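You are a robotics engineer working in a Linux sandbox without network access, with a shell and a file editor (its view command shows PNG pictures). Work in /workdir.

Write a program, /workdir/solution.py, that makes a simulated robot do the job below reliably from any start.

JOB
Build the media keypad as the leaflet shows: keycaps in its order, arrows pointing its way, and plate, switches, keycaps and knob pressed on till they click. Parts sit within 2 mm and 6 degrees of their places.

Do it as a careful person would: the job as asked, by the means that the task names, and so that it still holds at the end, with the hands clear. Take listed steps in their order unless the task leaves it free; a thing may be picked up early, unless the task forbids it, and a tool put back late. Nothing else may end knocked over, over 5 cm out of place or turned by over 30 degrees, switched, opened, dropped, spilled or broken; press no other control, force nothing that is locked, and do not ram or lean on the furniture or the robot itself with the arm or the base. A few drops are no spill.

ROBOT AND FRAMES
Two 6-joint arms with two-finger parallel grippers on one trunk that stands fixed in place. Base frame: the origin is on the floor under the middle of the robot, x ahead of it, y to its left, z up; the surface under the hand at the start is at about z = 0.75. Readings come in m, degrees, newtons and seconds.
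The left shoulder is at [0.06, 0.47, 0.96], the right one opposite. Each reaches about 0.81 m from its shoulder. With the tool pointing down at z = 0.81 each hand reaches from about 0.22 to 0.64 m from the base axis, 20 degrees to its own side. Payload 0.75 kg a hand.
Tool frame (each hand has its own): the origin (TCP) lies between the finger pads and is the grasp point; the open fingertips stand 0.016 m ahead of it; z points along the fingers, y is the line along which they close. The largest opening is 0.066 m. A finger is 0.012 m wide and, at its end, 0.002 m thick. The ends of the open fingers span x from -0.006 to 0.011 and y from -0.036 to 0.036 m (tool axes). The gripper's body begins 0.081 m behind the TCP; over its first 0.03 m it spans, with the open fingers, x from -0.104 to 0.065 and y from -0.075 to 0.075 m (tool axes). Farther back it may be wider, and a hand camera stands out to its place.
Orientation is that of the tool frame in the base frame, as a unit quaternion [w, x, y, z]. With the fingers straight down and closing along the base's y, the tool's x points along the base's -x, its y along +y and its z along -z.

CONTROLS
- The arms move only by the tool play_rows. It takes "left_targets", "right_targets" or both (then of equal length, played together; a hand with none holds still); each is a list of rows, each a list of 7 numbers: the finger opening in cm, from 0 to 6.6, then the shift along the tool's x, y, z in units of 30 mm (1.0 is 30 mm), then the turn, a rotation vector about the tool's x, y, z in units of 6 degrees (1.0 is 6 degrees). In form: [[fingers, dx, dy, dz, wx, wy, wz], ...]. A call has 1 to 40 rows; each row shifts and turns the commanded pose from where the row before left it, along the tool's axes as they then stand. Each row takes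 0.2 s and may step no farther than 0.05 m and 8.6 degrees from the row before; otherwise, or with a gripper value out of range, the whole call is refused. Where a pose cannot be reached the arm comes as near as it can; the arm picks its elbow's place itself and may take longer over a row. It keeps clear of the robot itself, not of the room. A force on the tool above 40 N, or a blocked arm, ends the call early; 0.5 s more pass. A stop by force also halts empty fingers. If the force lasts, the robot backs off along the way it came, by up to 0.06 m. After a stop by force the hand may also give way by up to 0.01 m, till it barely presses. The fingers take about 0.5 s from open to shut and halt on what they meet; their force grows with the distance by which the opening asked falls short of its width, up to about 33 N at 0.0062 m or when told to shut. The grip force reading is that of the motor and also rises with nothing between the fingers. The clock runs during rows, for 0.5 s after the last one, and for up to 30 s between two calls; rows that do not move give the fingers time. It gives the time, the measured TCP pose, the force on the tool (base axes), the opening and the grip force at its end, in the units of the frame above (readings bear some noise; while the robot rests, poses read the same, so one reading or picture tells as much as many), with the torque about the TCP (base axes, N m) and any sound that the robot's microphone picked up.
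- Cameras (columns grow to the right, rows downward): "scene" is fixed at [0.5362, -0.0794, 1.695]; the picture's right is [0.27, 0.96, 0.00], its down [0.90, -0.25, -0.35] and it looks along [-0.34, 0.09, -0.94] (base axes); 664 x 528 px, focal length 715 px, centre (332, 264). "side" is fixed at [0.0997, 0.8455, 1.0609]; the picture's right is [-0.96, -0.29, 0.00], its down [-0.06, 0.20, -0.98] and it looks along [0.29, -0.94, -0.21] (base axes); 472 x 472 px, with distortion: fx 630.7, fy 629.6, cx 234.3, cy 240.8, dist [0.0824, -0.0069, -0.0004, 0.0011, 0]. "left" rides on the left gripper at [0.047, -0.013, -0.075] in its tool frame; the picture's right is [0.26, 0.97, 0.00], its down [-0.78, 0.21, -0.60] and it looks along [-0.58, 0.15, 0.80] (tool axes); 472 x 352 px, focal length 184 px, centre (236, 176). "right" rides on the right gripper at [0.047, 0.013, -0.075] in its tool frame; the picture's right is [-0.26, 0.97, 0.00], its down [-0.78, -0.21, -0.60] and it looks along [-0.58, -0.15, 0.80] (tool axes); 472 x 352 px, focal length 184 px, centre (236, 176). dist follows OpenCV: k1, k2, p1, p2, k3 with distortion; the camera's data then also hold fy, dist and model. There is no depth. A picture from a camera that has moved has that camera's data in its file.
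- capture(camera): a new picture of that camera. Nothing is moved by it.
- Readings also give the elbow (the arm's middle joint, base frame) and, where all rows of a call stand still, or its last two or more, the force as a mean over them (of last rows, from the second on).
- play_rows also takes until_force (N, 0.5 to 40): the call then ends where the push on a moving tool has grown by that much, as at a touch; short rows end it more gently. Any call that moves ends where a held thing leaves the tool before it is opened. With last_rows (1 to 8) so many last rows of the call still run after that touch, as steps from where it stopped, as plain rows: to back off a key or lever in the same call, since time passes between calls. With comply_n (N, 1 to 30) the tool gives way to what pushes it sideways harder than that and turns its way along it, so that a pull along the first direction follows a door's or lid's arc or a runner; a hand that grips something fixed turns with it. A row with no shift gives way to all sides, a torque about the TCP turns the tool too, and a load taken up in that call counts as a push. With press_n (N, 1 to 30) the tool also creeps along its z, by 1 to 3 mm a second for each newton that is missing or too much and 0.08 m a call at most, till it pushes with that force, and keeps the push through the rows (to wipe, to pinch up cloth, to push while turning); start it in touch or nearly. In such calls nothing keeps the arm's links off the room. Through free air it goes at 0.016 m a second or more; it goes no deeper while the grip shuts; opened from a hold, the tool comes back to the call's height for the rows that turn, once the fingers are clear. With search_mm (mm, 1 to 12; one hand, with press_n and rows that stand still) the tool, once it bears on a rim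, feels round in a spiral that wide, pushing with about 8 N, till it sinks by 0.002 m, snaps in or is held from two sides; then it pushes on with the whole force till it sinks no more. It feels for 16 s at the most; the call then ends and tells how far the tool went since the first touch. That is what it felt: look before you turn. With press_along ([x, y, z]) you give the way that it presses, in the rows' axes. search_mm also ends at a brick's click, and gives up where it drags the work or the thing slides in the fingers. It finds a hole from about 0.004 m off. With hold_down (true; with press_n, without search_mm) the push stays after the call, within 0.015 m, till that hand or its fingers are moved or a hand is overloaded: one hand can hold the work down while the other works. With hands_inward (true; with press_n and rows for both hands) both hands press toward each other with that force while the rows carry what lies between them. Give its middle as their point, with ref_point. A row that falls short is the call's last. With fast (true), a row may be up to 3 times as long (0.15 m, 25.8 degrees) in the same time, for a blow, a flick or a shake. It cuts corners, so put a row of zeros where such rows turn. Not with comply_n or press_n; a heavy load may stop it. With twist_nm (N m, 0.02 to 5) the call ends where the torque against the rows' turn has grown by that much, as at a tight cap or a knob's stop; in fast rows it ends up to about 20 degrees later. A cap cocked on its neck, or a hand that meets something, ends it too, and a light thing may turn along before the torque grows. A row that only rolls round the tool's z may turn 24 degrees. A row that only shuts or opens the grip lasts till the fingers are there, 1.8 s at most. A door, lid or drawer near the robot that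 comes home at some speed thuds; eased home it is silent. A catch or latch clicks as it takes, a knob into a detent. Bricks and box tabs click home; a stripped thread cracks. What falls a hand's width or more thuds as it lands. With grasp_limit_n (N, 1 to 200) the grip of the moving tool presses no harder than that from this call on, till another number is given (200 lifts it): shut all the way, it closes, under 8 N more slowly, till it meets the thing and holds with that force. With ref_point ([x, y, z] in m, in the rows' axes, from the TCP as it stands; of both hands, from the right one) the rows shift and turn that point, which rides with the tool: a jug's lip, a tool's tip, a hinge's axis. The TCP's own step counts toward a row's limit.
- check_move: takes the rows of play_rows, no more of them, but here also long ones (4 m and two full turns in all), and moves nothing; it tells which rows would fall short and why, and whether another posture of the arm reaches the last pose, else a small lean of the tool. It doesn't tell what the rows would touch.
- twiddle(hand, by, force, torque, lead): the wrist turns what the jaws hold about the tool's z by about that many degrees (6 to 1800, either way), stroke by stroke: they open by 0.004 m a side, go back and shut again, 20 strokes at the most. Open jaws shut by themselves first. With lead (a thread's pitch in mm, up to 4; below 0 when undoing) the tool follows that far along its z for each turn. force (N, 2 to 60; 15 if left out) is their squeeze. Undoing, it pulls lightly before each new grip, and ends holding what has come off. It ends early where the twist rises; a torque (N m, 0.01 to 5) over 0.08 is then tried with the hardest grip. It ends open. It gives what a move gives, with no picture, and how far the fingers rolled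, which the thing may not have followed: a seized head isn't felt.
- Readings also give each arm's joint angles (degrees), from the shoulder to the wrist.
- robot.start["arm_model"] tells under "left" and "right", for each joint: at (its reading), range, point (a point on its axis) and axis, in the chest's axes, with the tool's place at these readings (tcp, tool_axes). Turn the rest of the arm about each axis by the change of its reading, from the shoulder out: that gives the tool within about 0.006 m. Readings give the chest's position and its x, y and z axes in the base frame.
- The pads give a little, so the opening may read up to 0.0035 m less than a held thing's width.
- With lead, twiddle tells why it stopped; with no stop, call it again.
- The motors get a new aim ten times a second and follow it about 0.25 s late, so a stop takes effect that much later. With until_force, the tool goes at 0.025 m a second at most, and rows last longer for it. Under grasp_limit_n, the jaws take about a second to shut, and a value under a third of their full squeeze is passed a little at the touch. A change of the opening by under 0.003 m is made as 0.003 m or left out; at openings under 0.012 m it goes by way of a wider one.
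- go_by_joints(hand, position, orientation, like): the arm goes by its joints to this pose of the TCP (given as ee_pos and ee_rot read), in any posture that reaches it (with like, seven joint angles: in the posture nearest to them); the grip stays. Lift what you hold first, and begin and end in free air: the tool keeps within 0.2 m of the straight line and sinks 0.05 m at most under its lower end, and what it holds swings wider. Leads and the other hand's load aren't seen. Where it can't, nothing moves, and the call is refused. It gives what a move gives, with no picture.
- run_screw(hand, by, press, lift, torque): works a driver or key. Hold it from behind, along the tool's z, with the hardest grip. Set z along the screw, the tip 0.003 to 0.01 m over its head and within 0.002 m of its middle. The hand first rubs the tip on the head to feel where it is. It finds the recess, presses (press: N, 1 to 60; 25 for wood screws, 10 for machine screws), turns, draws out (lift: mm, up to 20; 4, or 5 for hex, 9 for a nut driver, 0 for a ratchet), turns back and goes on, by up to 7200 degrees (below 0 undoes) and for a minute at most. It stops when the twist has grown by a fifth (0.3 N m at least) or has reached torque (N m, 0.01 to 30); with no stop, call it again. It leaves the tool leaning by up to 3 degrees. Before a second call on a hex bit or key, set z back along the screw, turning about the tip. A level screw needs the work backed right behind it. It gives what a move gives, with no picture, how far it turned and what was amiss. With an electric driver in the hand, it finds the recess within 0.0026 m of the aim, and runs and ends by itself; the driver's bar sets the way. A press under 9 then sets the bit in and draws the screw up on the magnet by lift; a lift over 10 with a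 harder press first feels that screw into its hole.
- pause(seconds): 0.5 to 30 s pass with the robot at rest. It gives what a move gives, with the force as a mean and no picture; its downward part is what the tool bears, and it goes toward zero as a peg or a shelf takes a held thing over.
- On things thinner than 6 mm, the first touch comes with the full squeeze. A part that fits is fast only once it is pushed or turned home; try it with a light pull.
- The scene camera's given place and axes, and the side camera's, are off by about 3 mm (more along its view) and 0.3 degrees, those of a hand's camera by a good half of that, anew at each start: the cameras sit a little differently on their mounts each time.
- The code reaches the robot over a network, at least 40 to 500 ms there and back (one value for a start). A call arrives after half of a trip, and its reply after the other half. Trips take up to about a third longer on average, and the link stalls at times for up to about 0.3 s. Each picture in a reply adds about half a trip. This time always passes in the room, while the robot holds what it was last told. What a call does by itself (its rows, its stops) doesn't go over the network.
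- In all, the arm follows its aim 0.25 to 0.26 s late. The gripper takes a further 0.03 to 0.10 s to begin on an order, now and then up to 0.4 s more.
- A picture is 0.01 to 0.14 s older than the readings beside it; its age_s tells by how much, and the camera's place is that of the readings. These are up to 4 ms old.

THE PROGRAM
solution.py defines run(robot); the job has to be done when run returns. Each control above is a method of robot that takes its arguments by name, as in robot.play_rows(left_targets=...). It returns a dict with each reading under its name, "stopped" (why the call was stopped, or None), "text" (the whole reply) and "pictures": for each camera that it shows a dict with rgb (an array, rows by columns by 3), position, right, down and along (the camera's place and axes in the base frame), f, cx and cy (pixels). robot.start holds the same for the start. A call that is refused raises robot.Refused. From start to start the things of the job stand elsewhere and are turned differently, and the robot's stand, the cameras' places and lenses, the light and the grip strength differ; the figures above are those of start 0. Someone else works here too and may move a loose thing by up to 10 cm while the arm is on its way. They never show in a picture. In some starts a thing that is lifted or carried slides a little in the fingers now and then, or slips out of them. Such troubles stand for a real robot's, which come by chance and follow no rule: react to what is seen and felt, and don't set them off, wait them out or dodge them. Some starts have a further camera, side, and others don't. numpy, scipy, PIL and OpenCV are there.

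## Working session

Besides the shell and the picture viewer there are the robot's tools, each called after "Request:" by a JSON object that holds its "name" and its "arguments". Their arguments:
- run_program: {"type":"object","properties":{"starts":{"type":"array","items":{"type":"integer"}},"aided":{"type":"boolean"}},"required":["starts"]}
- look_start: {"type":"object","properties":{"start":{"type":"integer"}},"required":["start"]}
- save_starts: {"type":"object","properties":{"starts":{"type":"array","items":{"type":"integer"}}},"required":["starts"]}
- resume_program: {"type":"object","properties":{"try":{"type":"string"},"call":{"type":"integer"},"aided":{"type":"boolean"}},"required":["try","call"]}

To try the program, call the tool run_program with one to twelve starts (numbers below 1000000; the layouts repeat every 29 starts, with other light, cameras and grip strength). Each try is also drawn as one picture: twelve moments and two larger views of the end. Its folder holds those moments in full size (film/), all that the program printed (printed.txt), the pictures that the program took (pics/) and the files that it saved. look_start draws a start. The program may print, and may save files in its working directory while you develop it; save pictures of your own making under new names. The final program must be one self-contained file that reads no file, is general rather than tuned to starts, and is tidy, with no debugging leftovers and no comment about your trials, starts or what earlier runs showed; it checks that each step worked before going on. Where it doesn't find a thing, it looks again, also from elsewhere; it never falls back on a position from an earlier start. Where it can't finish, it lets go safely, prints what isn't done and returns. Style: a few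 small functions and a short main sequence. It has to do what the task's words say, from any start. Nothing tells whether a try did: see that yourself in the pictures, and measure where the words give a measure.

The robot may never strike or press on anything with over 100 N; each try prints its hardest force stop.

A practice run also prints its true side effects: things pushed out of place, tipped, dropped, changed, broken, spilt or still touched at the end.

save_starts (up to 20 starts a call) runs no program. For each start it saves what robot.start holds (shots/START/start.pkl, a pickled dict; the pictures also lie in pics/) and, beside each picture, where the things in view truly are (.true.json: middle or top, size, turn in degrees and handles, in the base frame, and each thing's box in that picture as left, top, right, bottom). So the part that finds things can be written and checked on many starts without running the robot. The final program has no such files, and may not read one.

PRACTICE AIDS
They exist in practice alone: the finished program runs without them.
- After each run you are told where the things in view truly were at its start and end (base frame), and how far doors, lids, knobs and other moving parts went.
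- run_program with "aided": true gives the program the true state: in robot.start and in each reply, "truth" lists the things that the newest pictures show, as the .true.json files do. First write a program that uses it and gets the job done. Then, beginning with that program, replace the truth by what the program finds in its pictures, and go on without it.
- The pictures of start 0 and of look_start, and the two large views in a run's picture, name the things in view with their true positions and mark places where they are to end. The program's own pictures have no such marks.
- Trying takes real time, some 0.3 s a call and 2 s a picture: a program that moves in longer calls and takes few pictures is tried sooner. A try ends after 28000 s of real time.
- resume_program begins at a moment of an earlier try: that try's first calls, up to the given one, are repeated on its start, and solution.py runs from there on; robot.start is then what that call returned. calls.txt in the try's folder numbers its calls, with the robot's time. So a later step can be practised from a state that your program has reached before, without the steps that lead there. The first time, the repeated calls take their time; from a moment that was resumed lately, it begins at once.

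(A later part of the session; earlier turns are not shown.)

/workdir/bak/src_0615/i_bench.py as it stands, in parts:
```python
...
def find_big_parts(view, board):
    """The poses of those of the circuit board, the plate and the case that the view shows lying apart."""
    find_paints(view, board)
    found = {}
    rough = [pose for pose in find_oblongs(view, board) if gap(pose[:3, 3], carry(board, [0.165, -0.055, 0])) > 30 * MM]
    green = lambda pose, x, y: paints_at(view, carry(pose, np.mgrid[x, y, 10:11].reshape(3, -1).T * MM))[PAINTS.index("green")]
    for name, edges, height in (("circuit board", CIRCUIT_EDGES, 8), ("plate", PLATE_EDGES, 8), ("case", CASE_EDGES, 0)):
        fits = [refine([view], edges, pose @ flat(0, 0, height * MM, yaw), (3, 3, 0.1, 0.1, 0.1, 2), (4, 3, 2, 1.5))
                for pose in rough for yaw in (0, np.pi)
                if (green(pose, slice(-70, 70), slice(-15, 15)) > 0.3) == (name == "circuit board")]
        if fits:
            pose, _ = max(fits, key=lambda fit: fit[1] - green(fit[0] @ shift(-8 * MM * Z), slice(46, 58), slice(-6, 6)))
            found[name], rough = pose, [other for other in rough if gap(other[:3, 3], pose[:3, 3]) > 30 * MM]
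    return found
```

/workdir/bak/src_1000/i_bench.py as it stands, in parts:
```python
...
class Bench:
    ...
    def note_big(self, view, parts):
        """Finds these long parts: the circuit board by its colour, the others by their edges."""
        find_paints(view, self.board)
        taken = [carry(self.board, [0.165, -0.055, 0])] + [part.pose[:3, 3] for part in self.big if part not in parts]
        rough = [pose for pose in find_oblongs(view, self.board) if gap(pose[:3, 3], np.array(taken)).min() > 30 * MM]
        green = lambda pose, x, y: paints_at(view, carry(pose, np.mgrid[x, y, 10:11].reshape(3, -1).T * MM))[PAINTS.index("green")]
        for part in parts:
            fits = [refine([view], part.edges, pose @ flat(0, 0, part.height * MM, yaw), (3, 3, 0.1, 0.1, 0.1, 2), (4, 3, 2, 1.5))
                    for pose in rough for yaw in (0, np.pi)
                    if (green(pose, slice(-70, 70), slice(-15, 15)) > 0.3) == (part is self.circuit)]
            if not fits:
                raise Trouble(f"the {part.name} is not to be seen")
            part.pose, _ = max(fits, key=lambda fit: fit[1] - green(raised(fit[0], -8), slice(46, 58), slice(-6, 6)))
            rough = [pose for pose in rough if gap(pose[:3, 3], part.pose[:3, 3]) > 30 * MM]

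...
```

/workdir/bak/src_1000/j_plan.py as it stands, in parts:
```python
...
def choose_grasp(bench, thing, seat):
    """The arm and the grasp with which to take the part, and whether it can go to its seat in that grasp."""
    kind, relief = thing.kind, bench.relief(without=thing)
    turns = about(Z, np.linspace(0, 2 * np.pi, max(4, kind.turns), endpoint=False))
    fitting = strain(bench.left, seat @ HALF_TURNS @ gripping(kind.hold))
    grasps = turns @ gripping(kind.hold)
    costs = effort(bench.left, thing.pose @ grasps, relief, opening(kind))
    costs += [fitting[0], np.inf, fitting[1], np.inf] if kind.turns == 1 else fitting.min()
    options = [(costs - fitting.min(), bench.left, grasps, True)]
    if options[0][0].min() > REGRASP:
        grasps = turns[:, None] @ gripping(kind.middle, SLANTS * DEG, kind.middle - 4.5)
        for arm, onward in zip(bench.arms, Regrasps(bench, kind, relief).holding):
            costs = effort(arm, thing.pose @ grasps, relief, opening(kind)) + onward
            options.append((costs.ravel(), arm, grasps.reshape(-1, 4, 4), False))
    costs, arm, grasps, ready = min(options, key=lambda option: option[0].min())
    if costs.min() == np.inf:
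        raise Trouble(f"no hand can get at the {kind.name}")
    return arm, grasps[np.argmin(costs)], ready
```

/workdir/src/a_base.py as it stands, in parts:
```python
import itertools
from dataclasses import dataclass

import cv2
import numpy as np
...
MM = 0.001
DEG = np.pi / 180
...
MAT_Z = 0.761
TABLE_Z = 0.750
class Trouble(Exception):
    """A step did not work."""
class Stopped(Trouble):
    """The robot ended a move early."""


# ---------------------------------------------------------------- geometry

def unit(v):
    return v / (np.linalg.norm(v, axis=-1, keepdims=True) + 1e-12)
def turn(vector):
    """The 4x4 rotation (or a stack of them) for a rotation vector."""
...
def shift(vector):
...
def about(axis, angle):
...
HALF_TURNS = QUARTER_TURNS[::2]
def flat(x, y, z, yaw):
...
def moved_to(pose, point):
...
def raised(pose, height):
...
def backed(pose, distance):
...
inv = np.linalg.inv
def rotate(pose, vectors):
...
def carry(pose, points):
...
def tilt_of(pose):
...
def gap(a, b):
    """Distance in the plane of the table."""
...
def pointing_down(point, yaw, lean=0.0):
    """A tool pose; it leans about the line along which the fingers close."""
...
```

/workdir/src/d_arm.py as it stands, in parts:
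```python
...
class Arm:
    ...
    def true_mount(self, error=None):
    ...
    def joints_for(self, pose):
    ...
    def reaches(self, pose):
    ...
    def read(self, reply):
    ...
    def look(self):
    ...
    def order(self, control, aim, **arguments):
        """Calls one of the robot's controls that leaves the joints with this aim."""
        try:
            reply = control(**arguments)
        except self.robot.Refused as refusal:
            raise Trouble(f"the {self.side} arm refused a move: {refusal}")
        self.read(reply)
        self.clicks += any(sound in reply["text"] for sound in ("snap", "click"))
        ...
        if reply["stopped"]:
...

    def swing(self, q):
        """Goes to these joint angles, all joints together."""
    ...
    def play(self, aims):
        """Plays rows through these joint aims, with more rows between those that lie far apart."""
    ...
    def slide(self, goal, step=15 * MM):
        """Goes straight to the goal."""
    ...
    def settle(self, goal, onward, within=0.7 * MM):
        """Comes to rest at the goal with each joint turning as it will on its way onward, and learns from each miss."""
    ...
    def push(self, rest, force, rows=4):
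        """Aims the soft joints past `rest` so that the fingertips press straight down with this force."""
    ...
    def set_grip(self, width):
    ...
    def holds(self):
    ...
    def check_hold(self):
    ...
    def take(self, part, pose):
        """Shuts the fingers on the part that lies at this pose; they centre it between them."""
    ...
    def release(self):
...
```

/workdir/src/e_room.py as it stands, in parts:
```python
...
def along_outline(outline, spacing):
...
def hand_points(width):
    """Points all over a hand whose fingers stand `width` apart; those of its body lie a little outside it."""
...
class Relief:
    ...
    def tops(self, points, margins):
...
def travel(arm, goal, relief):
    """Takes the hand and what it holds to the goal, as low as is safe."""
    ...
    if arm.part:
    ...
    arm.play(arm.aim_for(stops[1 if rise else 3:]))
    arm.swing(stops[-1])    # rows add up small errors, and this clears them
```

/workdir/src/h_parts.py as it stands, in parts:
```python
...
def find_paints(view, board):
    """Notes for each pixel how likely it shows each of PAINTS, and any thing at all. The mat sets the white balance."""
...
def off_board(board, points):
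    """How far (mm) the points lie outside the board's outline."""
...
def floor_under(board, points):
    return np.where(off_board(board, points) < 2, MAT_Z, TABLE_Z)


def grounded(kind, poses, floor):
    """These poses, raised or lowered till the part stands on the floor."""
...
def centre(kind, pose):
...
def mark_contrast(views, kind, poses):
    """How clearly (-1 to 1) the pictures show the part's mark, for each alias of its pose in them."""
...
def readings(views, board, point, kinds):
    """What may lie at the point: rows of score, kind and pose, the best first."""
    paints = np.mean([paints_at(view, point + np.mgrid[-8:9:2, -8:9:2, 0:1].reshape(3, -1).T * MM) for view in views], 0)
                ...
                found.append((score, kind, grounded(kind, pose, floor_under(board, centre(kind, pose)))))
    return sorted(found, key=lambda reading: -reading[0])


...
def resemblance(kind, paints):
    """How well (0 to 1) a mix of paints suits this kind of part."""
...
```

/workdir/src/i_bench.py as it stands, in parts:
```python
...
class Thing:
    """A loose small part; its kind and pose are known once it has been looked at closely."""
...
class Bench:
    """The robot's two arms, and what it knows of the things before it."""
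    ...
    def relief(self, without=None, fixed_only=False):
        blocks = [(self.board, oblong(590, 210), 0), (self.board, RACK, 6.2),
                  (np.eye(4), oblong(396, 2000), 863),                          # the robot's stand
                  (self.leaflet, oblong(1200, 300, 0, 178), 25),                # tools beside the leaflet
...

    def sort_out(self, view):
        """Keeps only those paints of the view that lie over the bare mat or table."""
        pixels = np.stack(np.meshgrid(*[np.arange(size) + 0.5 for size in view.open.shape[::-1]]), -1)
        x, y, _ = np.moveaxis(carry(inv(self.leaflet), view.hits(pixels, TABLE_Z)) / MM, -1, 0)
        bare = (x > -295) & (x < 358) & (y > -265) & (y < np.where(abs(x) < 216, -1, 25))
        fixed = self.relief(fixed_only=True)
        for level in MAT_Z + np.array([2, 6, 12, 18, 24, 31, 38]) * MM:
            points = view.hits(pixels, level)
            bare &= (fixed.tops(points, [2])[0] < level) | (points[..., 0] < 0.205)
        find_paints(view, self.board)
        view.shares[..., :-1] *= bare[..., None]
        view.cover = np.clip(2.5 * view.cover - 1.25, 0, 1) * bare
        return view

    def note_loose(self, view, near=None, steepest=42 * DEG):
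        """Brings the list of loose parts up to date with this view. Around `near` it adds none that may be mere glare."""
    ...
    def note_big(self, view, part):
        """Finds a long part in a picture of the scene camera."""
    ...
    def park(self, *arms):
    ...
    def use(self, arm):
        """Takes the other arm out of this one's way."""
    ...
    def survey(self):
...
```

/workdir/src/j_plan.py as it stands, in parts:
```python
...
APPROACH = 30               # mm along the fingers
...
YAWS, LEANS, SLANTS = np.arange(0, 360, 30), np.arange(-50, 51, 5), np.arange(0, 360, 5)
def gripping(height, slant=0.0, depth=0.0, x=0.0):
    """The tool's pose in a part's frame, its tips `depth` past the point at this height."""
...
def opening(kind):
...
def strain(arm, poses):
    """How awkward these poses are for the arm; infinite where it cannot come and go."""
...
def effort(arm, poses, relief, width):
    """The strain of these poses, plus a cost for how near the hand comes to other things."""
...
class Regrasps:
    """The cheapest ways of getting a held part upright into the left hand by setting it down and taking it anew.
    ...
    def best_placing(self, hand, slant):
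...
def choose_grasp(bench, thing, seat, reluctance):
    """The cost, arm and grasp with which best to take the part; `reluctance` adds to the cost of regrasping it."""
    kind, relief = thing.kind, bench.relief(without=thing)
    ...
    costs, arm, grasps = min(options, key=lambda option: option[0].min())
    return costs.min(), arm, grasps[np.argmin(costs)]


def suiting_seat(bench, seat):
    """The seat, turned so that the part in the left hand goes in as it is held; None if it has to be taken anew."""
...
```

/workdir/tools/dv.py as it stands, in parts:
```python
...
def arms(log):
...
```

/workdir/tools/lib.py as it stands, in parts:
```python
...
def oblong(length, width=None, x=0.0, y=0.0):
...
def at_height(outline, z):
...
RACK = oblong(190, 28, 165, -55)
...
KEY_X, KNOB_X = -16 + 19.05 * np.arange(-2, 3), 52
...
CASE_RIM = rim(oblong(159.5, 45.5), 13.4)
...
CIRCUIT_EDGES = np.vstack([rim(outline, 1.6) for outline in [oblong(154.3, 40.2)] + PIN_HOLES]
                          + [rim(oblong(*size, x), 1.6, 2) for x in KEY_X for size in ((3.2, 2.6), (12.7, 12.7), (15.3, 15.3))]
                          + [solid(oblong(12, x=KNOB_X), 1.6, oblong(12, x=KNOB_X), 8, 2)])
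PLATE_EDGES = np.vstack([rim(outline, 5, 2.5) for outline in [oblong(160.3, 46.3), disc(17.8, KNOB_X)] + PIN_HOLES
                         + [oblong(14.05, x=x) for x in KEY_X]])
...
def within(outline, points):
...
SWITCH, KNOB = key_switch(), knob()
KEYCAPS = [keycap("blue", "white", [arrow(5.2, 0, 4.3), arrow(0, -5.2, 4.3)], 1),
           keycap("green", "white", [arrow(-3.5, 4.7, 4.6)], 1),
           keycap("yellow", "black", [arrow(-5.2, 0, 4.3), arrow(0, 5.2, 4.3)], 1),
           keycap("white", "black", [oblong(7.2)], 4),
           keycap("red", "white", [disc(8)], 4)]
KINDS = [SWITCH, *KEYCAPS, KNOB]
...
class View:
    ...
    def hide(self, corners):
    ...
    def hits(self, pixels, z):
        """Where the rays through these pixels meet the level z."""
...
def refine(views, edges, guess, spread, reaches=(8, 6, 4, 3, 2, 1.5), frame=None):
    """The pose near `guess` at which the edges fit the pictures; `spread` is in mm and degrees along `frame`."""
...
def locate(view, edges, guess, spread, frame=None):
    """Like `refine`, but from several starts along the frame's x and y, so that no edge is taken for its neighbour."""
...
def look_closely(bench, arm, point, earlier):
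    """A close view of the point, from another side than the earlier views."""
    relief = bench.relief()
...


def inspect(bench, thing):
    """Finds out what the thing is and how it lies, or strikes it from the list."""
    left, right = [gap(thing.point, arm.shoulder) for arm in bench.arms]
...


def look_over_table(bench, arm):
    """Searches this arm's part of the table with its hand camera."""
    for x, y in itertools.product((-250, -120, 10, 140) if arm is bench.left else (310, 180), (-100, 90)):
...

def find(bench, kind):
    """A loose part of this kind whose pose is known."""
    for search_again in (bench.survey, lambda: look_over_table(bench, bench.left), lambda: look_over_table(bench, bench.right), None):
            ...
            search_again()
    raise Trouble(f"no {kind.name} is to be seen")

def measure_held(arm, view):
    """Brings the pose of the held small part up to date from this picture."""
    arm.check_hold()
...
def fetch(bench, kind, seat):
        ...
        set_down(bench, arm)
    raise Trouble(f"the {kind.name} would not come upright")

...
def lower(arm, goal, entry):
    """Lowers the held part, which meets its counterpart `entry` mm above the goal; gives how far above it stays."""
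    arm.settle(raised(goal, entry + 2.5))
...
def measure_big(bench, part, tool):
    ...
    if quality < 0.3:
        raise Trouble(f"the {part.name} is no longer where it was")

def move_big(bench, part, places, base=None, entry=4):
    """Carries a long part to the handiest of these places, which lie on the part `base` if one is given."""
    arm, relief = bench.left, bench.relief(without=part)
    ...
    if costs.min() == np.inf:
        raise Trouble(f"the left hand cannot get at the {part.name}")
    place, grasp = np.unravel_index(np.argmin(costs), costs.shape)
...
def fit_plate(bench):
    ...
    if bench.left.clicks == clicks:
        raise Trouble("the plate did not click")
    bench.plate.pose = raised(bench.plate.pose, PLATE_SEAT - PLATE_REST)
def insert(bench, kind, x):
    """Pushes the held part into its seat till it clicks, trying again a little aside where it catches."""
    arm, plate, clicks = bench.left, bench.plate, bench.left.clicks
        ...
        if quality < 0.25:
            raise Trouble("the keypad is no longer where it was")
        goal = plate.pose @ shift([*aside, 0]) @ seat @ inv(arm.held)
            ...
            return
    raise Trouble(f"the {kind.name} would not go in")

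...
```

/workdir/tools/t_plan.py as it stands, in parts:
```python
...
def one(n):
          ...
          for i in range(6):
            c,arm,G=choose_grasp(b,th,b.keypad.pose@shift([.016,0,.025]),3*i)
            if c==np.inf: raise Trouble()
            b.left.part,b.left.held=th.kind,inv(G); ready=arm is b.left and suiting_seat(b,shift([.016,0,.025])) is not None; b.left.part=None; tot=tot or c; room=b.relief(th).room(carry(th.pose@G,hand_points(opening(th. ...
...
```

```bash
cd /workdir; python3 - <<'EOF'
def sub(path, old, new, count=1):
    s=open(path).read(); assert old in s, (path, old[:60]); open(path,'w').write(s.replace(old,new,count))
p='src/i_bench.py'
sub(p,"oblong(396, 2000), 863","oblong(354, 2000), 850")
sub(p,'''        """Keeps only those paints of the view that lie over the bare mat or table."""''','''        """Keeps those paints of the view that lie over the bare mat or table, and the bright ones over the dark rack."""''')
sub(p,'''        bare = (x > -295) & (x < 358) & (y > -265) & (y < np.where(abs(x) < 216, -1, 25))
        fixed = self.relief(fixed_only=True)
        for level in MAT_Z + np.array([2, 6, 12, 18, 24, 31, 38]) * MM:
            points = view.hits(pixels, level)
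            bare &= (fixed.tops(points, [2])[0] < level) | (points[..., 0] < 0.205)
        find_paints(view, self.board)
        view.shares[..., :-1] *= bare[..., None]
        view.cover = np.clip(2.5 * view.cover - 1.25, 0, 1) * bare
        return view
''','''        fixed, behind = self.relief(fixed_only=True), np.zeros(x.shape)
        for level in MAT_Z + np.array([2, 6, 12, 18, 24, 31, 38]) * MM:
            points = view.hits(pixels, level)
            top = fixed.tops(points, [2])[0]
            behind = np.maximum(behind, (top - MAT_Z) * (top > level) * (points[..., 0] > 0.185))
        low = (x > -295) & (x < 358) & (y > -265) & (y < np.where(abs(x) < 216, -1, 25)) & (behind < 7 * MM)
        bare = low & (behind == 0)
        find_paints(view, self.board)
        view.shares[..., :-1] *= low[..., None]
        view.shares[~bare, -3:-1] = view.shares[~bare, -3:-1] ** 3 * [1, 0]
        view.cover = np.clip(2.5 * np.where(bare, view.cover, view.shares[..., :-1].sum(2)) - 1.25, 0, 1)
        return view
''')
sub('src/h_parts.py','''    return np.where(off_board(board, points) < 2, MAT_Z, TABLE_Z)''','''    return board[2, 3] - (off_board(board, points) > 2) * (MAT_Z - TABLE_Z)''')
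sub('src/h_parts.py','''    """What may lie at the point: rows of score, kind and pose, the best first."""''','''    """What may lie at the point: rows of score, kind and pose."""''')
sub('src/h_parts.py','''    return sorted(found, key=lambda reading: -reading[0])''','''    return found''')
sub('src/a_base.py','''import itertools
from dataclasses import dataclass
''','''import itertools
from contextlib import suppress
from dataclasses import dataclass, replace
''')
sub('src/a_base.py','''    """The robot ended a move early."""
''','''    """The robot ended a move early."""


class Declined(Trouble):
    """The robot did not begin a move."""
''')
sub('src/d_arm.py','raise Trouble(f"the {self.side} arm refused','raise Declined(f"the {self.side} arm refused')
sub('src/e_room.py','''    arm.swing(stops[-1])    # rows add up small errors, and this clears them
''','''    with suppress(Declined):
        arm.swing(stops[-1])            # rows add up small errors, and this clears them
''')
p='src/j_plan.py'
sub(p,'''    """The cost, arm and grasp with which best to take the part; `reluctance` adds to the cost of regrasping it."""''',
 '''    """The arm and grasp with which best to take the part, and that grasp's effort; `reluctance` weighs against regrasps."""''')
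sub(p,'''    return costs.min(), arm, grasps[np.argmin(costs)]
''','''    grasp = grasps[np.argmin(costs)]
    return arm, grasp, effort(arm, thing.pose @ grasp[None], relief, opening(kind))[0] if costs.min() < np.inf else np.inf


def choose_any_grasp(bench, thing):
    """Like `choose_grasp`, for a hemmed-in part that may be taken by any two sides or corners; also gives the opening."""
    relief, corners, options = bench.relief(without=thing), carry(thing.pose, thing.kind.corners), []
    low = corners[:, 2].min()
    for spin in about(Z, np.arange(0, 360, 10) * DEG):
        tools = shift([*thing.point[:2], low]) @ spin @ gripping(max(4.5, (thing.point[2] - low) / MM - 2), LEANS * DEG)
        width = 2 * abs((corners - thing.point) @ spin[:3, 1]).max() + 6 * MM
        for arm in bench.arms:
            costs = effort(arm, tools, relief, width) + (width - opening(thing.kind)) / (2 * MM)
            options.append((arm, inv(thing.pose) @ tools[np.argmin(costs)], costs.min(), width))
    return min(options, key=lambda option: option[2])
''')
EOF
cat > src/k_handle.py <<'EOF'
# ---------------------------------------------------------------- looking at small parts and moving them

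def look_closely(bench, arm, point, earlier):
    """A close view of the point, from another side than the earlier views."""
    relief = bench.relief()
    yaw, lean = np.mgrid[0:360:15, -40:41:20].reshape(2, -1) * DEG
    poses = np.concatenate([pointing_down(point, yaw, lean) @ shift(np.array([x, 0, -50]) * MM) for x in (-8, -45)])
    sights = unit((poses @ arm.true_mount())[:, :3, 3] - point)
    cost = abs(arm.joints_for(poses) - arm.joints).max(1) + 100 * ~arm.reaches(poses) + np.repeat([0, 4], len(yaw))
    cost -= relief.room(carry(raised(poses, -10), hand_points(45 * MM)))
    cost += 8 * np.maximum(0, np.arccos(sights[:, 2]) - (45 if earlier else 25) * DEG)
    for view in earlier:
        cost += 8 * np.maximum(0, 35 * DEG - np.arccos(np.clip(sights @ unit(view.pose[:3, 3] - point), -1, 1)))
    arm.grip = 45 * MM
    travel(arm, poses[np.argmin(cost)], relief)
    return bench.note_loose(arm.look(), point)


def inspect(bench, thing):
    """Finds out what the thing is and how it lies, or strikes it from the list."""
    left, right = [gap(thing.point, arm.shoulder) for arm in bench.arms]
    arm = bench.use(bench.left if left < max(0.58, right) else bench.right)
    by_rack = within(RACK + 3 * np.sign(RACK - RACK.mean(0)), carry(inv(bench.board), [thing.point]) / MM)[0]
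    floors = [bench.board] + [raised(bench.board, 6.2)] * int(by_rack)
    views = [look_closely(bench, arm, thing.point, [])]
    while thing in bench.loose and len(views) < 4:
        views.append(look_closely(bench, arm, thing.point, views))
        found = [reading for floor in floors for reading in readings(views, floor, thing.point, [thing.kind] if thing.kind else KINDS)]
        score, kind, pose = max(found, key=lambda reading: reading[0], default=(0, None, None))
        if score < 0.3:
            break
        rivals = [rival for rival, other, lie in found
                  if other is not kind or lie[:3, 2] @ pose[:3, 2] < 0.95 or abs(lie[2, 3] - pose[2, 3]) > 4 * MM]
        if len(views) == 4 or score > max(rivals, default=0) + 0.1:
            thing.kind, thing.pose, thing.point = kind, pose, centre(kind, pose)
            return
    bench.loose = [other for other in bench.loose if other is not thing]


def look_over_table(bench, arm):
    """Searches this arm's part of the table with its hand camera."""
    for x, y in itertools.product((-250, -120, 10, 140) if arm is bench.left else (310, 180), (-100, 90)):
        point = carry(bench.board, np.array([x, y, 0]) * MM)
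        out = (point - arm.shoulder) * [1, 1, 0]
        goal = pointing_down(point, np.arctan2(out[1], out[0]) + np.pi * (y < 0), 0) @ shift(-0.1 * Z)
        if arm.reaches(goal):
            travel(bench.use(arm), goal, bench.relief())
            bench.note_loose(arm.look())


def find(bench, kind):
    """A loose part of this kind whose pose is known."""
    for search_again in (bench.survey, lambda: look_over_table(bench, bench.left), lambda: look_over_table(bench, bench.right), None):
        for _ in range(10):
            likely = [thing for thing in bench.loose if thing.kind is kind or not thing.kind and resemblance(kind, thing.paints) > 0.3]
            if not likely:
                break
            thing = max(likely, key=lambda thing: 2 if thing.kind else resemblance(kind, thing.paints))
            if thing.pose is None:
                inspect(bench, thing)
            if thing in bench.loose and thing.kind is kind:
                return thing
        if search_again:
            search_again()
    raise Trouble(f"no {kind.name} is to be seen")


def measure_held(arm, view):
    """Brings the pose of the held small part up to date from this picture."""
    arm.check_hold()
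    kind, guess = arm.part, arm.pose @ arm.held
    frame = moved_to(arm.pose, centre(kind, guess))
    pose, quality = locate(view, kind.edges, guess, (1.5, 0.7, 1, 2, 4, 2), frame)
    if quality < 0.3:
        fits = [locate(view, kind.edges, frame @ about(Y, angle * DEG) @ inv(frame) @ guess, (3, 1, 2, 3, 6, 3), frame) for angle in (-20, 0, 20)]
        pose, _ = max(fits + [(pose, quality + 0.05)], key=lambda fit: fit[1])
    contrast = mark_contrast([view], kind, [pose])
    contrast[0] += 0.25
    arm.held = inv(arm.pose) @ pose @ kind.aliases[np.argmax(contrast)]


def reach_for(bench, arm, thing, grasp, width):
    """Puts the open fingers around the part; gives the part's pose as it was seen last."""
    arm.grip = width + 10 * MM
    travel(bench.use(arm), backed(thing.pose @ grasp, APPROACH), bench.relief())
    view = bench.note_loose(arm.look(), thing.point)
    pose, quality = locate(view, thing.kind.edges, thing.pose, (2.5, 2.5, 0.2, 1, 1, 3), shift(thing.point))
    if quality < 0.15 or thing not in bench.loose:
        raise Trouble(f"the {thing.kind.name} is no longer where it was")
    arm.grip, goal = width, pose @ grasp
    arm.slide(backed(goal, 15), 5 * MM)
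    arm.settle(backed(goal, 12), goal[:3, 2], MM)
    arm.slide(goal, 3 * MM)
    if np.linalg.norm((goal - arm.pose)[:3, 3]) > 1.2 * MM:
        arm.play([arm.aim + np.clip(arm.joints_for(goal) - arm.joints, -0.5 * DEG, 0.5 * DEG)])
    bench.loose.remove(thing)
    return pose


def pick_up(bench, arm, thing, grasp):
    arm.take(thing.kind, reach_for(bench, arm, thing, grasp, opening(thing.kind)))
    arm.slide(raised(backed(arm.pose, 10), 20))
    measure_held(arm, arm.look())


def set_down(bench, arm):
    """Sets the held part down on a free spot, turned as far toward upright as the hand can; gives it as a loose thing."""
    kind, held, relief = arm.part, arm.held, bench.relief()
    slant = np.arctan2(held[0, 2], -held[2, 2]) / DEG
    tool = Regrasps(bench, kind, relief).best_placing(bench.arms.index(arm), slant)
    pose = grounded(kind, shift(tool[:3, 3] - centre(kind, tool @ held)) @ tool @ held, MAT_Z)
    goal = pose @ inv(held)
    travel(arm, raised(backed(goal, 12), 12), relief)
    arm.slide(backed(goal, 10))
    arm.settle(backed(goal, 6), goal[:3, 2], MM)
    arm.check_hold()
    arm.slide(backed(goal, -1), 2 * MM)
    arm.release()
    bench.loose.append(Thing(centre(kind, pose), None, kind))
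    arm.slide(backed(goal, APPROACH))
    return bench.loose[-1]


def move_into_the_open(bench, thing, arm, grasp, width):
    """Carries a hemmed-in part to a free spot as it lies."""
    pose = reach_for(bench, arm, thing, grasp, width)
    arm.set_grip(0)
    level = flat(*centre(thing.kind, pose), np.arctan2(-arm.pose[0, 1], arm.pose[1, 1]))
    arm.take(replace(thing.kind, width=max(arm.width / MM, 9), middle=0, rests=(0,),
                     corners=carry(inv(level) @ pose, thing.kind.corners)), level)
    arm.slide(raised(backed(arm.pose, 10), 20))
    set_down(bench, arm).kind = thing.kind


def make_room(bench, thing, worth):
    """Moves the part, or else a neighbour, into the open if that takes less effort than `worth`; tells whether it did."""
    near = sorted(bench.loose, key=lambda other: gap(other.point, thing.point))
    for other in [other for other in near if gap(other.point, thing.point) < 45 * MM]:
        if other.pose is None:
            inspect(bench, other)
        if other not in bench.loose:
            return True
        arm, grasp, cost, width = choose_any_grasp(bench, other)
        if cost < worth:
            move_into_the_open(bench, other, arm, grasp, width)
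            return True
    return False


def fetch(bench, kind, seat):
    """Gets a part of this kind upright into the left hand; gives the seat, turned to suit the way it is held."""
    for moves in range(8):
        thing = find(bench, kind)
        arm, grasp, cost = choose_grasp(bench, thing, bench.keypad.pose @ seat, 3 * moves)
        if cost > 18 + 3 * moves and make_room(bench, thing, cost - 6):
            continue
        if cost == np.inf:
            raise Trouble(f"no hand can get at the {kind.name}")
        pick_up(bench, arm, thing, grasp)
        turned = suiting_seat(bench, seat) if arm is bench.left else None
        if turned is not None:
            return turned
        set_down(bench, arm)
    raise Trouble(f"the {kind.name} would not come upright")


EOF
cat > src/l_build.py <<'EOF'
# ---------------------------------------------------------------- moving the long parts

CIRCUIT_SEAT, PLATE_SEAT, PLATE_REST, PIN_TOP = 19.2, 20.6, 21.5, 25
ASIDE = np.array([(0, 0), (0, 0), (0, 0), (1, 0), (-1, 0), (0, 1), (0, -1), (1.5, 1), (-1.5, -1), (1.5, -1), (-1.5, 1)]) * MM


def lower(arm, goal, entry):
    """Lowers the held part, which meets its counterpart `entry` mm above the goal; gives how far above it stays."""
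    arm.settle(raised(goal, entry + 2.5), -Z)
    arm.slide(raised(goal, entry - 2), 1.5 * MM)
    arm.slide(raised(goal, -1), 1.5 * MM)
    return (arm.pose[2, 3] - goal[2, 3]) / MM


def look_along(bench, part, tool, height):
    """A picture of the whole length of a long part, with the hand turned as `tool` is if that can be."""
    arm, level = bench.use(bench.left), np.median(part.edges[:, 2]) / MM
    poses = np.concatenate([part.pose @ HALF_TURNS @ gripping(level + height, x=x) for x in (-38, -18, 2)])
    arm.grip = 62 * MM
    travel(arm, poses[np.argmin(strain(arm, poses) - 20 * poses[:, :3, 0] @ tool[:3, 0] + [0, 0, 4, 4, 8, 8])], bench.relief())
    return arm.look()


def measure_big(bench, part, tool):
    view = look_along(bench, part, tool, 30)
    (pose, quality), (_, reversed_quality) = [locate(view, part.edges, guess, (3, 3, 1, 0.3, 0.6, 1)) for guess in part.pose @ HALF_TURNS]
    if quality < max(0.3, reversed_quality - 0.08):
        part.lost = True
        raise Trouble(f"the {part.name} is no longer where it was")
    part.pose = pose


def find_big(bench, part):
    """Finds a long part that fell or was moved: roughly from above, then with the hand camera at any height and tilt."""
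    bench.park(*bench.arms)
    scene = bench.scene()
    bench.note_big(scene, part)
    ray = scene.pose[:3, 3] - part.pose[:3, 3]
    height, roll, pitch = np.mgrid[0:31:5, -30:31:15, -12:13:4].reshape(3, -1)
    guesses = shift(np.outer(height - part.height, ray / ray[2] * MM)) @ part.pose @ turn(np.c_[roll, pitch, 0 * roll] * DEG)
    guesses = guesses[carry(guesses, part.corners)[..., 2].min(1) > TABLE_Z + 5 * MM]
    view = look_along(bench, part, np.eye(4), 50)
    fits = [refine([view], part.edges, guess @ half_turn, (2, 2, 2, 5, 2, 1.5)) for guess in guesses for half_turn in HALF_TURNS]
    part.pose, _ = max(fits, key=lambda fit: fit[1])
    part.lost = False


def lay_down(bench, part, place, entry):
    """Lays the held long part on the place, trying again a little aside where it catches."""
    arm = bench.left
    travel(arm, raised(place @ inv(arm.held), 25), bench.relief(without=part))
    for aside in ASIDE:
        arm.slide(raised(place @ inv(arm.held), entry + 7))
        arm.check_hold()
        pose, _ = locate(arm.look(), part.edges, arm.pose @ arm.held, (2.5, 1, 1.5, 1, 2, 1))
        arm.held = inv(arm.pose) @ pose
        goal = place @ shift([*aside, 0]) @ inv(arm.held)
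        if lower(arm, goal, entry) < entry / 2 + 0.5:
            break
    arm.release()
    part.pose, part.lost = place, False
    arm.slide(raised(goal, 35))


def move_big(bench, part, places, base=None, entry=6):
    """Carries a long part to the handiest of these places, which lie on the part `base` if one is given."""
    arm, frame = bench.left, lambda: base.pose if base else np.eye(4)
    grasps = np.concatenate([HALF_TURNS @ gripping(part.hold, x=x) for x in (0, -15, 15, -30, 30)])
    costs = effort(arm, raised(part.pose @ grasps, 5), bench.relief(without=part), 60 * MM).clip(0, 99) + abs(grasps[:, 0, 3]) / 0.01
    costs = costs + strain(arm, part.pose @ grasps) + strain(arm, frame() @ places[:, None] @ grasps)
    if costs.min() == np.inf:
        raise Trouble(f"the left hand cannot get at the {part.name}")
    place, grasp = np.unravel_index(np.argmin(costs), costs.shape)
    place, grasp = places[place], grasps[grasp]
    if base:
        measure_big(bench, base, base.pose @ place @ grasp)
    measure_big(bench, part, part.pose @ grasp)
    goal = part.pose @ grasp
    arm.slide(backed(goal, 16))
    arm.settle(backed(goal, 10), goal[:3, 2], MM)
    arm.slide(goal, 3 * MM)
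    part.lost = True
    arm.take(part, part.pose)
    arm.slide(raised(arm.pose, 40))
    lay_down(bench, part, frame() @ place, entry)


def draw_keypad_near(bench):
    """Moves the keypad if the left hand could not work well on all of it."""
    keypad, far = bench.keypad, lambda poses: gap(carry(poses, at_height(oblong(110, 1), 0)), bench.left.shoulder).max(-1)
    if far(keypad.pose) > 0.56:
        x, y, yaw = np.mgrid[-200:100:8, -70:71:8, 0:180:15].reshape(3, -1)
        places = bench.board @ shift(np.c_[x, y, 0 * x] * MM) @ about(Z, yaw * DEG)
        body = carry(places, at_height(np.vstack([along_outline(oblong(160, y), 8) for y in (1, 24, 46)]), 1))
        room = bench.relief(without=keypad).room(body) - 99 * (off_board(bench.board, body).max(1) > 0)
        cost = np.maximum(far(places) - 0.52, 0) / 0.005 + 16 * np.exp(-room / 3) + gap(places[:, :3, 3], keypad.pose[:3, 3]) / 0.05
        if room[np.argmin(cost)] >= 2:
            move_big(bench, keypad, places[np.argmin(cost)] @ HALF_TURNS)


def put_on_pins(bench, part, turns, height):
    """Takes the part from its stands, where it goes back first if it fell, and lays it over the case's pins."""
    if abs(carry(inv(part.home) @ part.pose, part.corners)[:, 2]).max() > 4 * MM or gap(part.pose[:3, 3], part.home[:3, 3]) > 20 * MM:
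        move_big(bench, part, part.home @ HALF_TURNS)
    draw_keypad_near(bench)
    move_big(bench, part, raised(turns, height), bench.keypad, PIN_TOP - height)
    place = part.pose
    measure_big(bench, part, bench.left.pose)
    ends = at_height(oblong(146, 1), 0)
    if np.linalg.norm((carry(part.pose, ends) - carry(place, ends)) * [1, 1, 0.9], axis=1).max() > 3.5 * MM:
        raise Trouble(f"the {part.name} does not lie on its pins")


# ---------------------------------------------------------------- building the keypad

def push_till_click(arm, forces):
    """Pushes down harder and harder; tells whether it clicked."""
    rest, clicks = arm.joints, arm.clicks
    with suppress(Stopped):
        for force in forces:
            if arm.clicks == clicks:
                arm.push(rest, force, 3)
    arm.push(rest, 0)
    return arm.clicks > clicks


def press_on(arm, top, width, forces):
    """Presses on this spot with the fingertips; tells whether it clicked."""
    poses = top @ HALF_TURNS @ gripping(0)
    goal, clicks = poses[np.argmin(abs(arm.joints_for(poses) - arm.joints).max(1))], arm.clicks
    arm.slide(raised(goal, 12))
    arm.set_grip(width * MM)
    arm.settle(raised(goal, 7), -Z)
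    arm.slide(goal, 2 * MM)
    clicked = arm.clicks > clicks or push_till_click(arm, forces)
    arm.slide(raised(goal, 20))
    return clicked


def lifted(edges, height, x=0):
    return edges + np.pad([x * MM, 0, height * MM], (0, 10))


def fit_circuit_board(bench):
    put_on_pins(bench, bench.circuit, HALF_TURNS, CIRCUIT_SEAT)
    keypad = bench.keypad
    keypad.name, keypad.pose = "keypad", raised(bench.circuit.pose, -CIRCUIT_SEAT)
    keypad.edges = np.vstack([lifted(CIRCUIT_EDGES, CIRCUIT_SEAT), CASE_RIM])
    keypad.blocks += [(outline, top + CIRCUIT_SEAT) for outline, top in bench.circuit.blocks]
    bench.big.remove(bench.circuit)


def fit_plate(bench):
    put_on_pins(bench, bench.plate, HALF_TURNS[:1], PLATE_REST)
    if not press_on(bench.left, raised(bench.plate.pose, 5), 28, (12, 20, 26, 31, 35, 39, 44, 50, 56)):
        raise Trouble("the plate did not click")
    keypad = bench.keypad
    keypad.pose, keypad.edges = raised(bench.plate.pose, -PLATE_REST), lifted(PLATE_EDGES, PLATE_SEAT)
    keypad.blocks.append((oblong(160, 46), PLATE_SEAT + 5))
    bench.big.remove(bench.plate)


def line_up(bench, seat):
    """Holds the part over its seat and looks at both; gives the tool's pose with the part seated."""
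    arm, keypad = bench.left, bench.keypad
    arm.slide(raised(keypad.pose @ seat @ inv(arm.held), arm.part.entry + 6))
    view = arm.look()
    measure_held(arm, view)
    view.hide(carry(inv(arm.true_mount()) @ arm.held, arm.part.corners))
    pose, quality = locate(view, keypad.edges, keypad.pose, (2, 2, 0.5, 0.4, 0.4, 1), keypad.pose @ shift(seat[:3, 3]))
    if quality < 0.25:
        keypad.lost = True
        raise Trouble("the keypad is no longer where it was")
    keypad.pose, seat = pose, suiting_seat(bench, seat)
    if seat is None:
        raise Trouble(f"the {arm.part.name} has turned in the fingers")
    return pose @ seat @ inv(arm.held)


def insert(bench, seat):
    """Pushes the held part into its seat till it clicks, trying again a little aside where it catches."""
    arm, keypad, kind, clicks = bench.left, bench.keypad, bench.left.part, bench.left.clicks
    travel(arm, raised(keypad.pose @ seat @ inv(arm.held), kind.entry + 20), bench.relief(without=keypad))
    for aside in ASIDE:
        goal = shift(rotate(keypad.pose, np.r_[aside, 0])) @ line_up(bench, seat)
        if lower(arm, goal, kind.entry) < 3 or arm.clicks > clicks:
            clicked = arm.clicks > clicks or push_till_click(arm, kind.forces[:-1])
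            arm.release()
            arm.slide(raised(goal, 22))
            top = moved_to(keypad.pose, carry(keypad.pose @ seat, kind.top * MM * Z))
            if clicked or press_on(arm, top, kind.width - 10, kind.forces + (kind.forces[-1] + 8,)):
                return
            raise Trouble(f"the {kind.name} did not click")
    raise Trouble(f"the {kind.name} would not go in")


def fit_small(bench, kind, x):
    keypad = bench.keypad
    draw_keypad_near(bench)
    insert(bench, fetch(bench, kind, shift(np.array([x, 0, kind.seat]) * MM)))
    own = lifted(kind.edges, kind.seat, x)
    covered = (abs(keypad.edges[:, :2] / MM - [x, 0]) < kind.width / 2 + 0.5).all(1)
    keypad.edges = np.vstack([keypad.edges[~covered], own[own[:, 2] > (PLATE_SEAT + 5.1) * MM]])
    keypad.blocks.append((oblong(kind.width, x=x), kind.seat + kind.corners[:, 2].max() / MM))


# ---------------------------------------------------------------- the whole job

def free_hands(bench):
    """Lifts both hands clear and puts down what they hold."""
    for arm in bench.arms:
        if arm.part and not arm.holds():
            arm.release()
        arm.slide(raised(arm.pose, 30))
        if isinstance(arm.part, Big):
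            lay_down(bench, arm.part, arm.part.pose, 6)
        elif arm.part:
            set_down(bench, arm)


def recover(bench):
    free_hands(bench)
    for part in bench.big:
        if part.lost:
            find_big(bench, part)
    bench.survey()


def attempt(bench, step, arguments, tries=6):
    """Does the step; after any trouble it frees the hands, looks at everything anew and tries again."""
    for tried in range(1, tries + 1):
        try:
            if tried > 1 and step is not Bench.get_ready:
                recover(bench)
            return step(bench, *arguments)
        except Trouble:
            if tried == tries:
                raise


def run(robot):
    bench = Bench(robot)
    steps = [("finding the parts", Bench.get_ready), ("the circuit board", fit_circuit_board), ("the plate", fit_plate)]
    steps += [(f"switch {number}", fit_small, SWITCH, x) for number, x in enumerate(KEY_X, 1)]
    steps += [(f"the {kind.name}", fit_small, kind, x) for kind, x in zip(KEYCAPS + [KNOB], [*KEY_X, KNOB_X])]
    for done, (_, step, *arguments) in enumerate(steps):
        try:
            attempt(bench, step, arguments)
        except Trouble as trouble:
            print(f"Stopped, as {trouble}. Not done:", ", ".join(name for name, *_ in steps[done:]))
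            if not done:
                return
            with suppress(Trouble):
                free_hands(bench)
            break
    with suppress(Trouble):
        bench.park(*bench.arms)
EOF
python3 tools/build.py; cd tools; python3 - <<'EOF'
s=open('t_plan.py').read()
s=s.replace("c,arm,G=choose_grasp(b,th,b.keypad.pose@shift([.016,0,.025]),3*i)\n            if c==np.inf: raise Trouble()","""arm,G,c=choose_grasp(b,th,b.keypad.pose@shift([.016,0,.025]),3*i)
            if c>18:
                a2,G2,c2,w=choose_any_grasp(b,th); line+=' c%.0f ANY %s c%.0f w%.0f lean %d'%(c,a2.side[0],c2,w/MM,180-tilt_of(th.pose@G2)/DEG); tot=99; break""")
open('t_plan.py','w').write(s)
EOF
time python3 t_plan.py 0 1 10 11 12 14 15 17 18 26
```

```text
0 [11] switch [ 99. 122.] T104: cinf ANY r c2 w23 lean 19
1 [11] switch [ 144. -126.] T104: cinf ANY r c1 w24 lean 9 | switch [ 192. -135.] T146: cinf ANY r c1 w25 lean 9
10 [11] switch [ -93. -135.] T147: l23 r3 c5 >19 T150 l31 r12 c1 >40 T74 l28 r12 c1 >35 T9 l0 r12 c0
11 [11] switch [308. -60.] T73: c44 ANY r c2 w24 lean 9
12 [11] 
14 [11] switch [138. 119.] T104: cinf ANY l c2 w24 lean 15 | switch [ 200. -120.] T73: cinf ANY l c2 w27 lean 0
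15 [11] switch [ 29. 124.] T104: c45 ANY l c3 w27 lean 9
17 [11] knob [177. 122.] T89: cinf ANY r c-3 w23 lean 15
18 [11] white  [322.  56.] T180: r4 r12 c0 >4 T179 l39 r12 c2 >34 T105 l45 r12 c3 >39 T14 l0 r12 c0
26 [11] white  [242. 133.] T180: cinf ANY r c15 w30 lean 40
real	0m49.068s
user	1m21.560s
sys	0m8.956s
```

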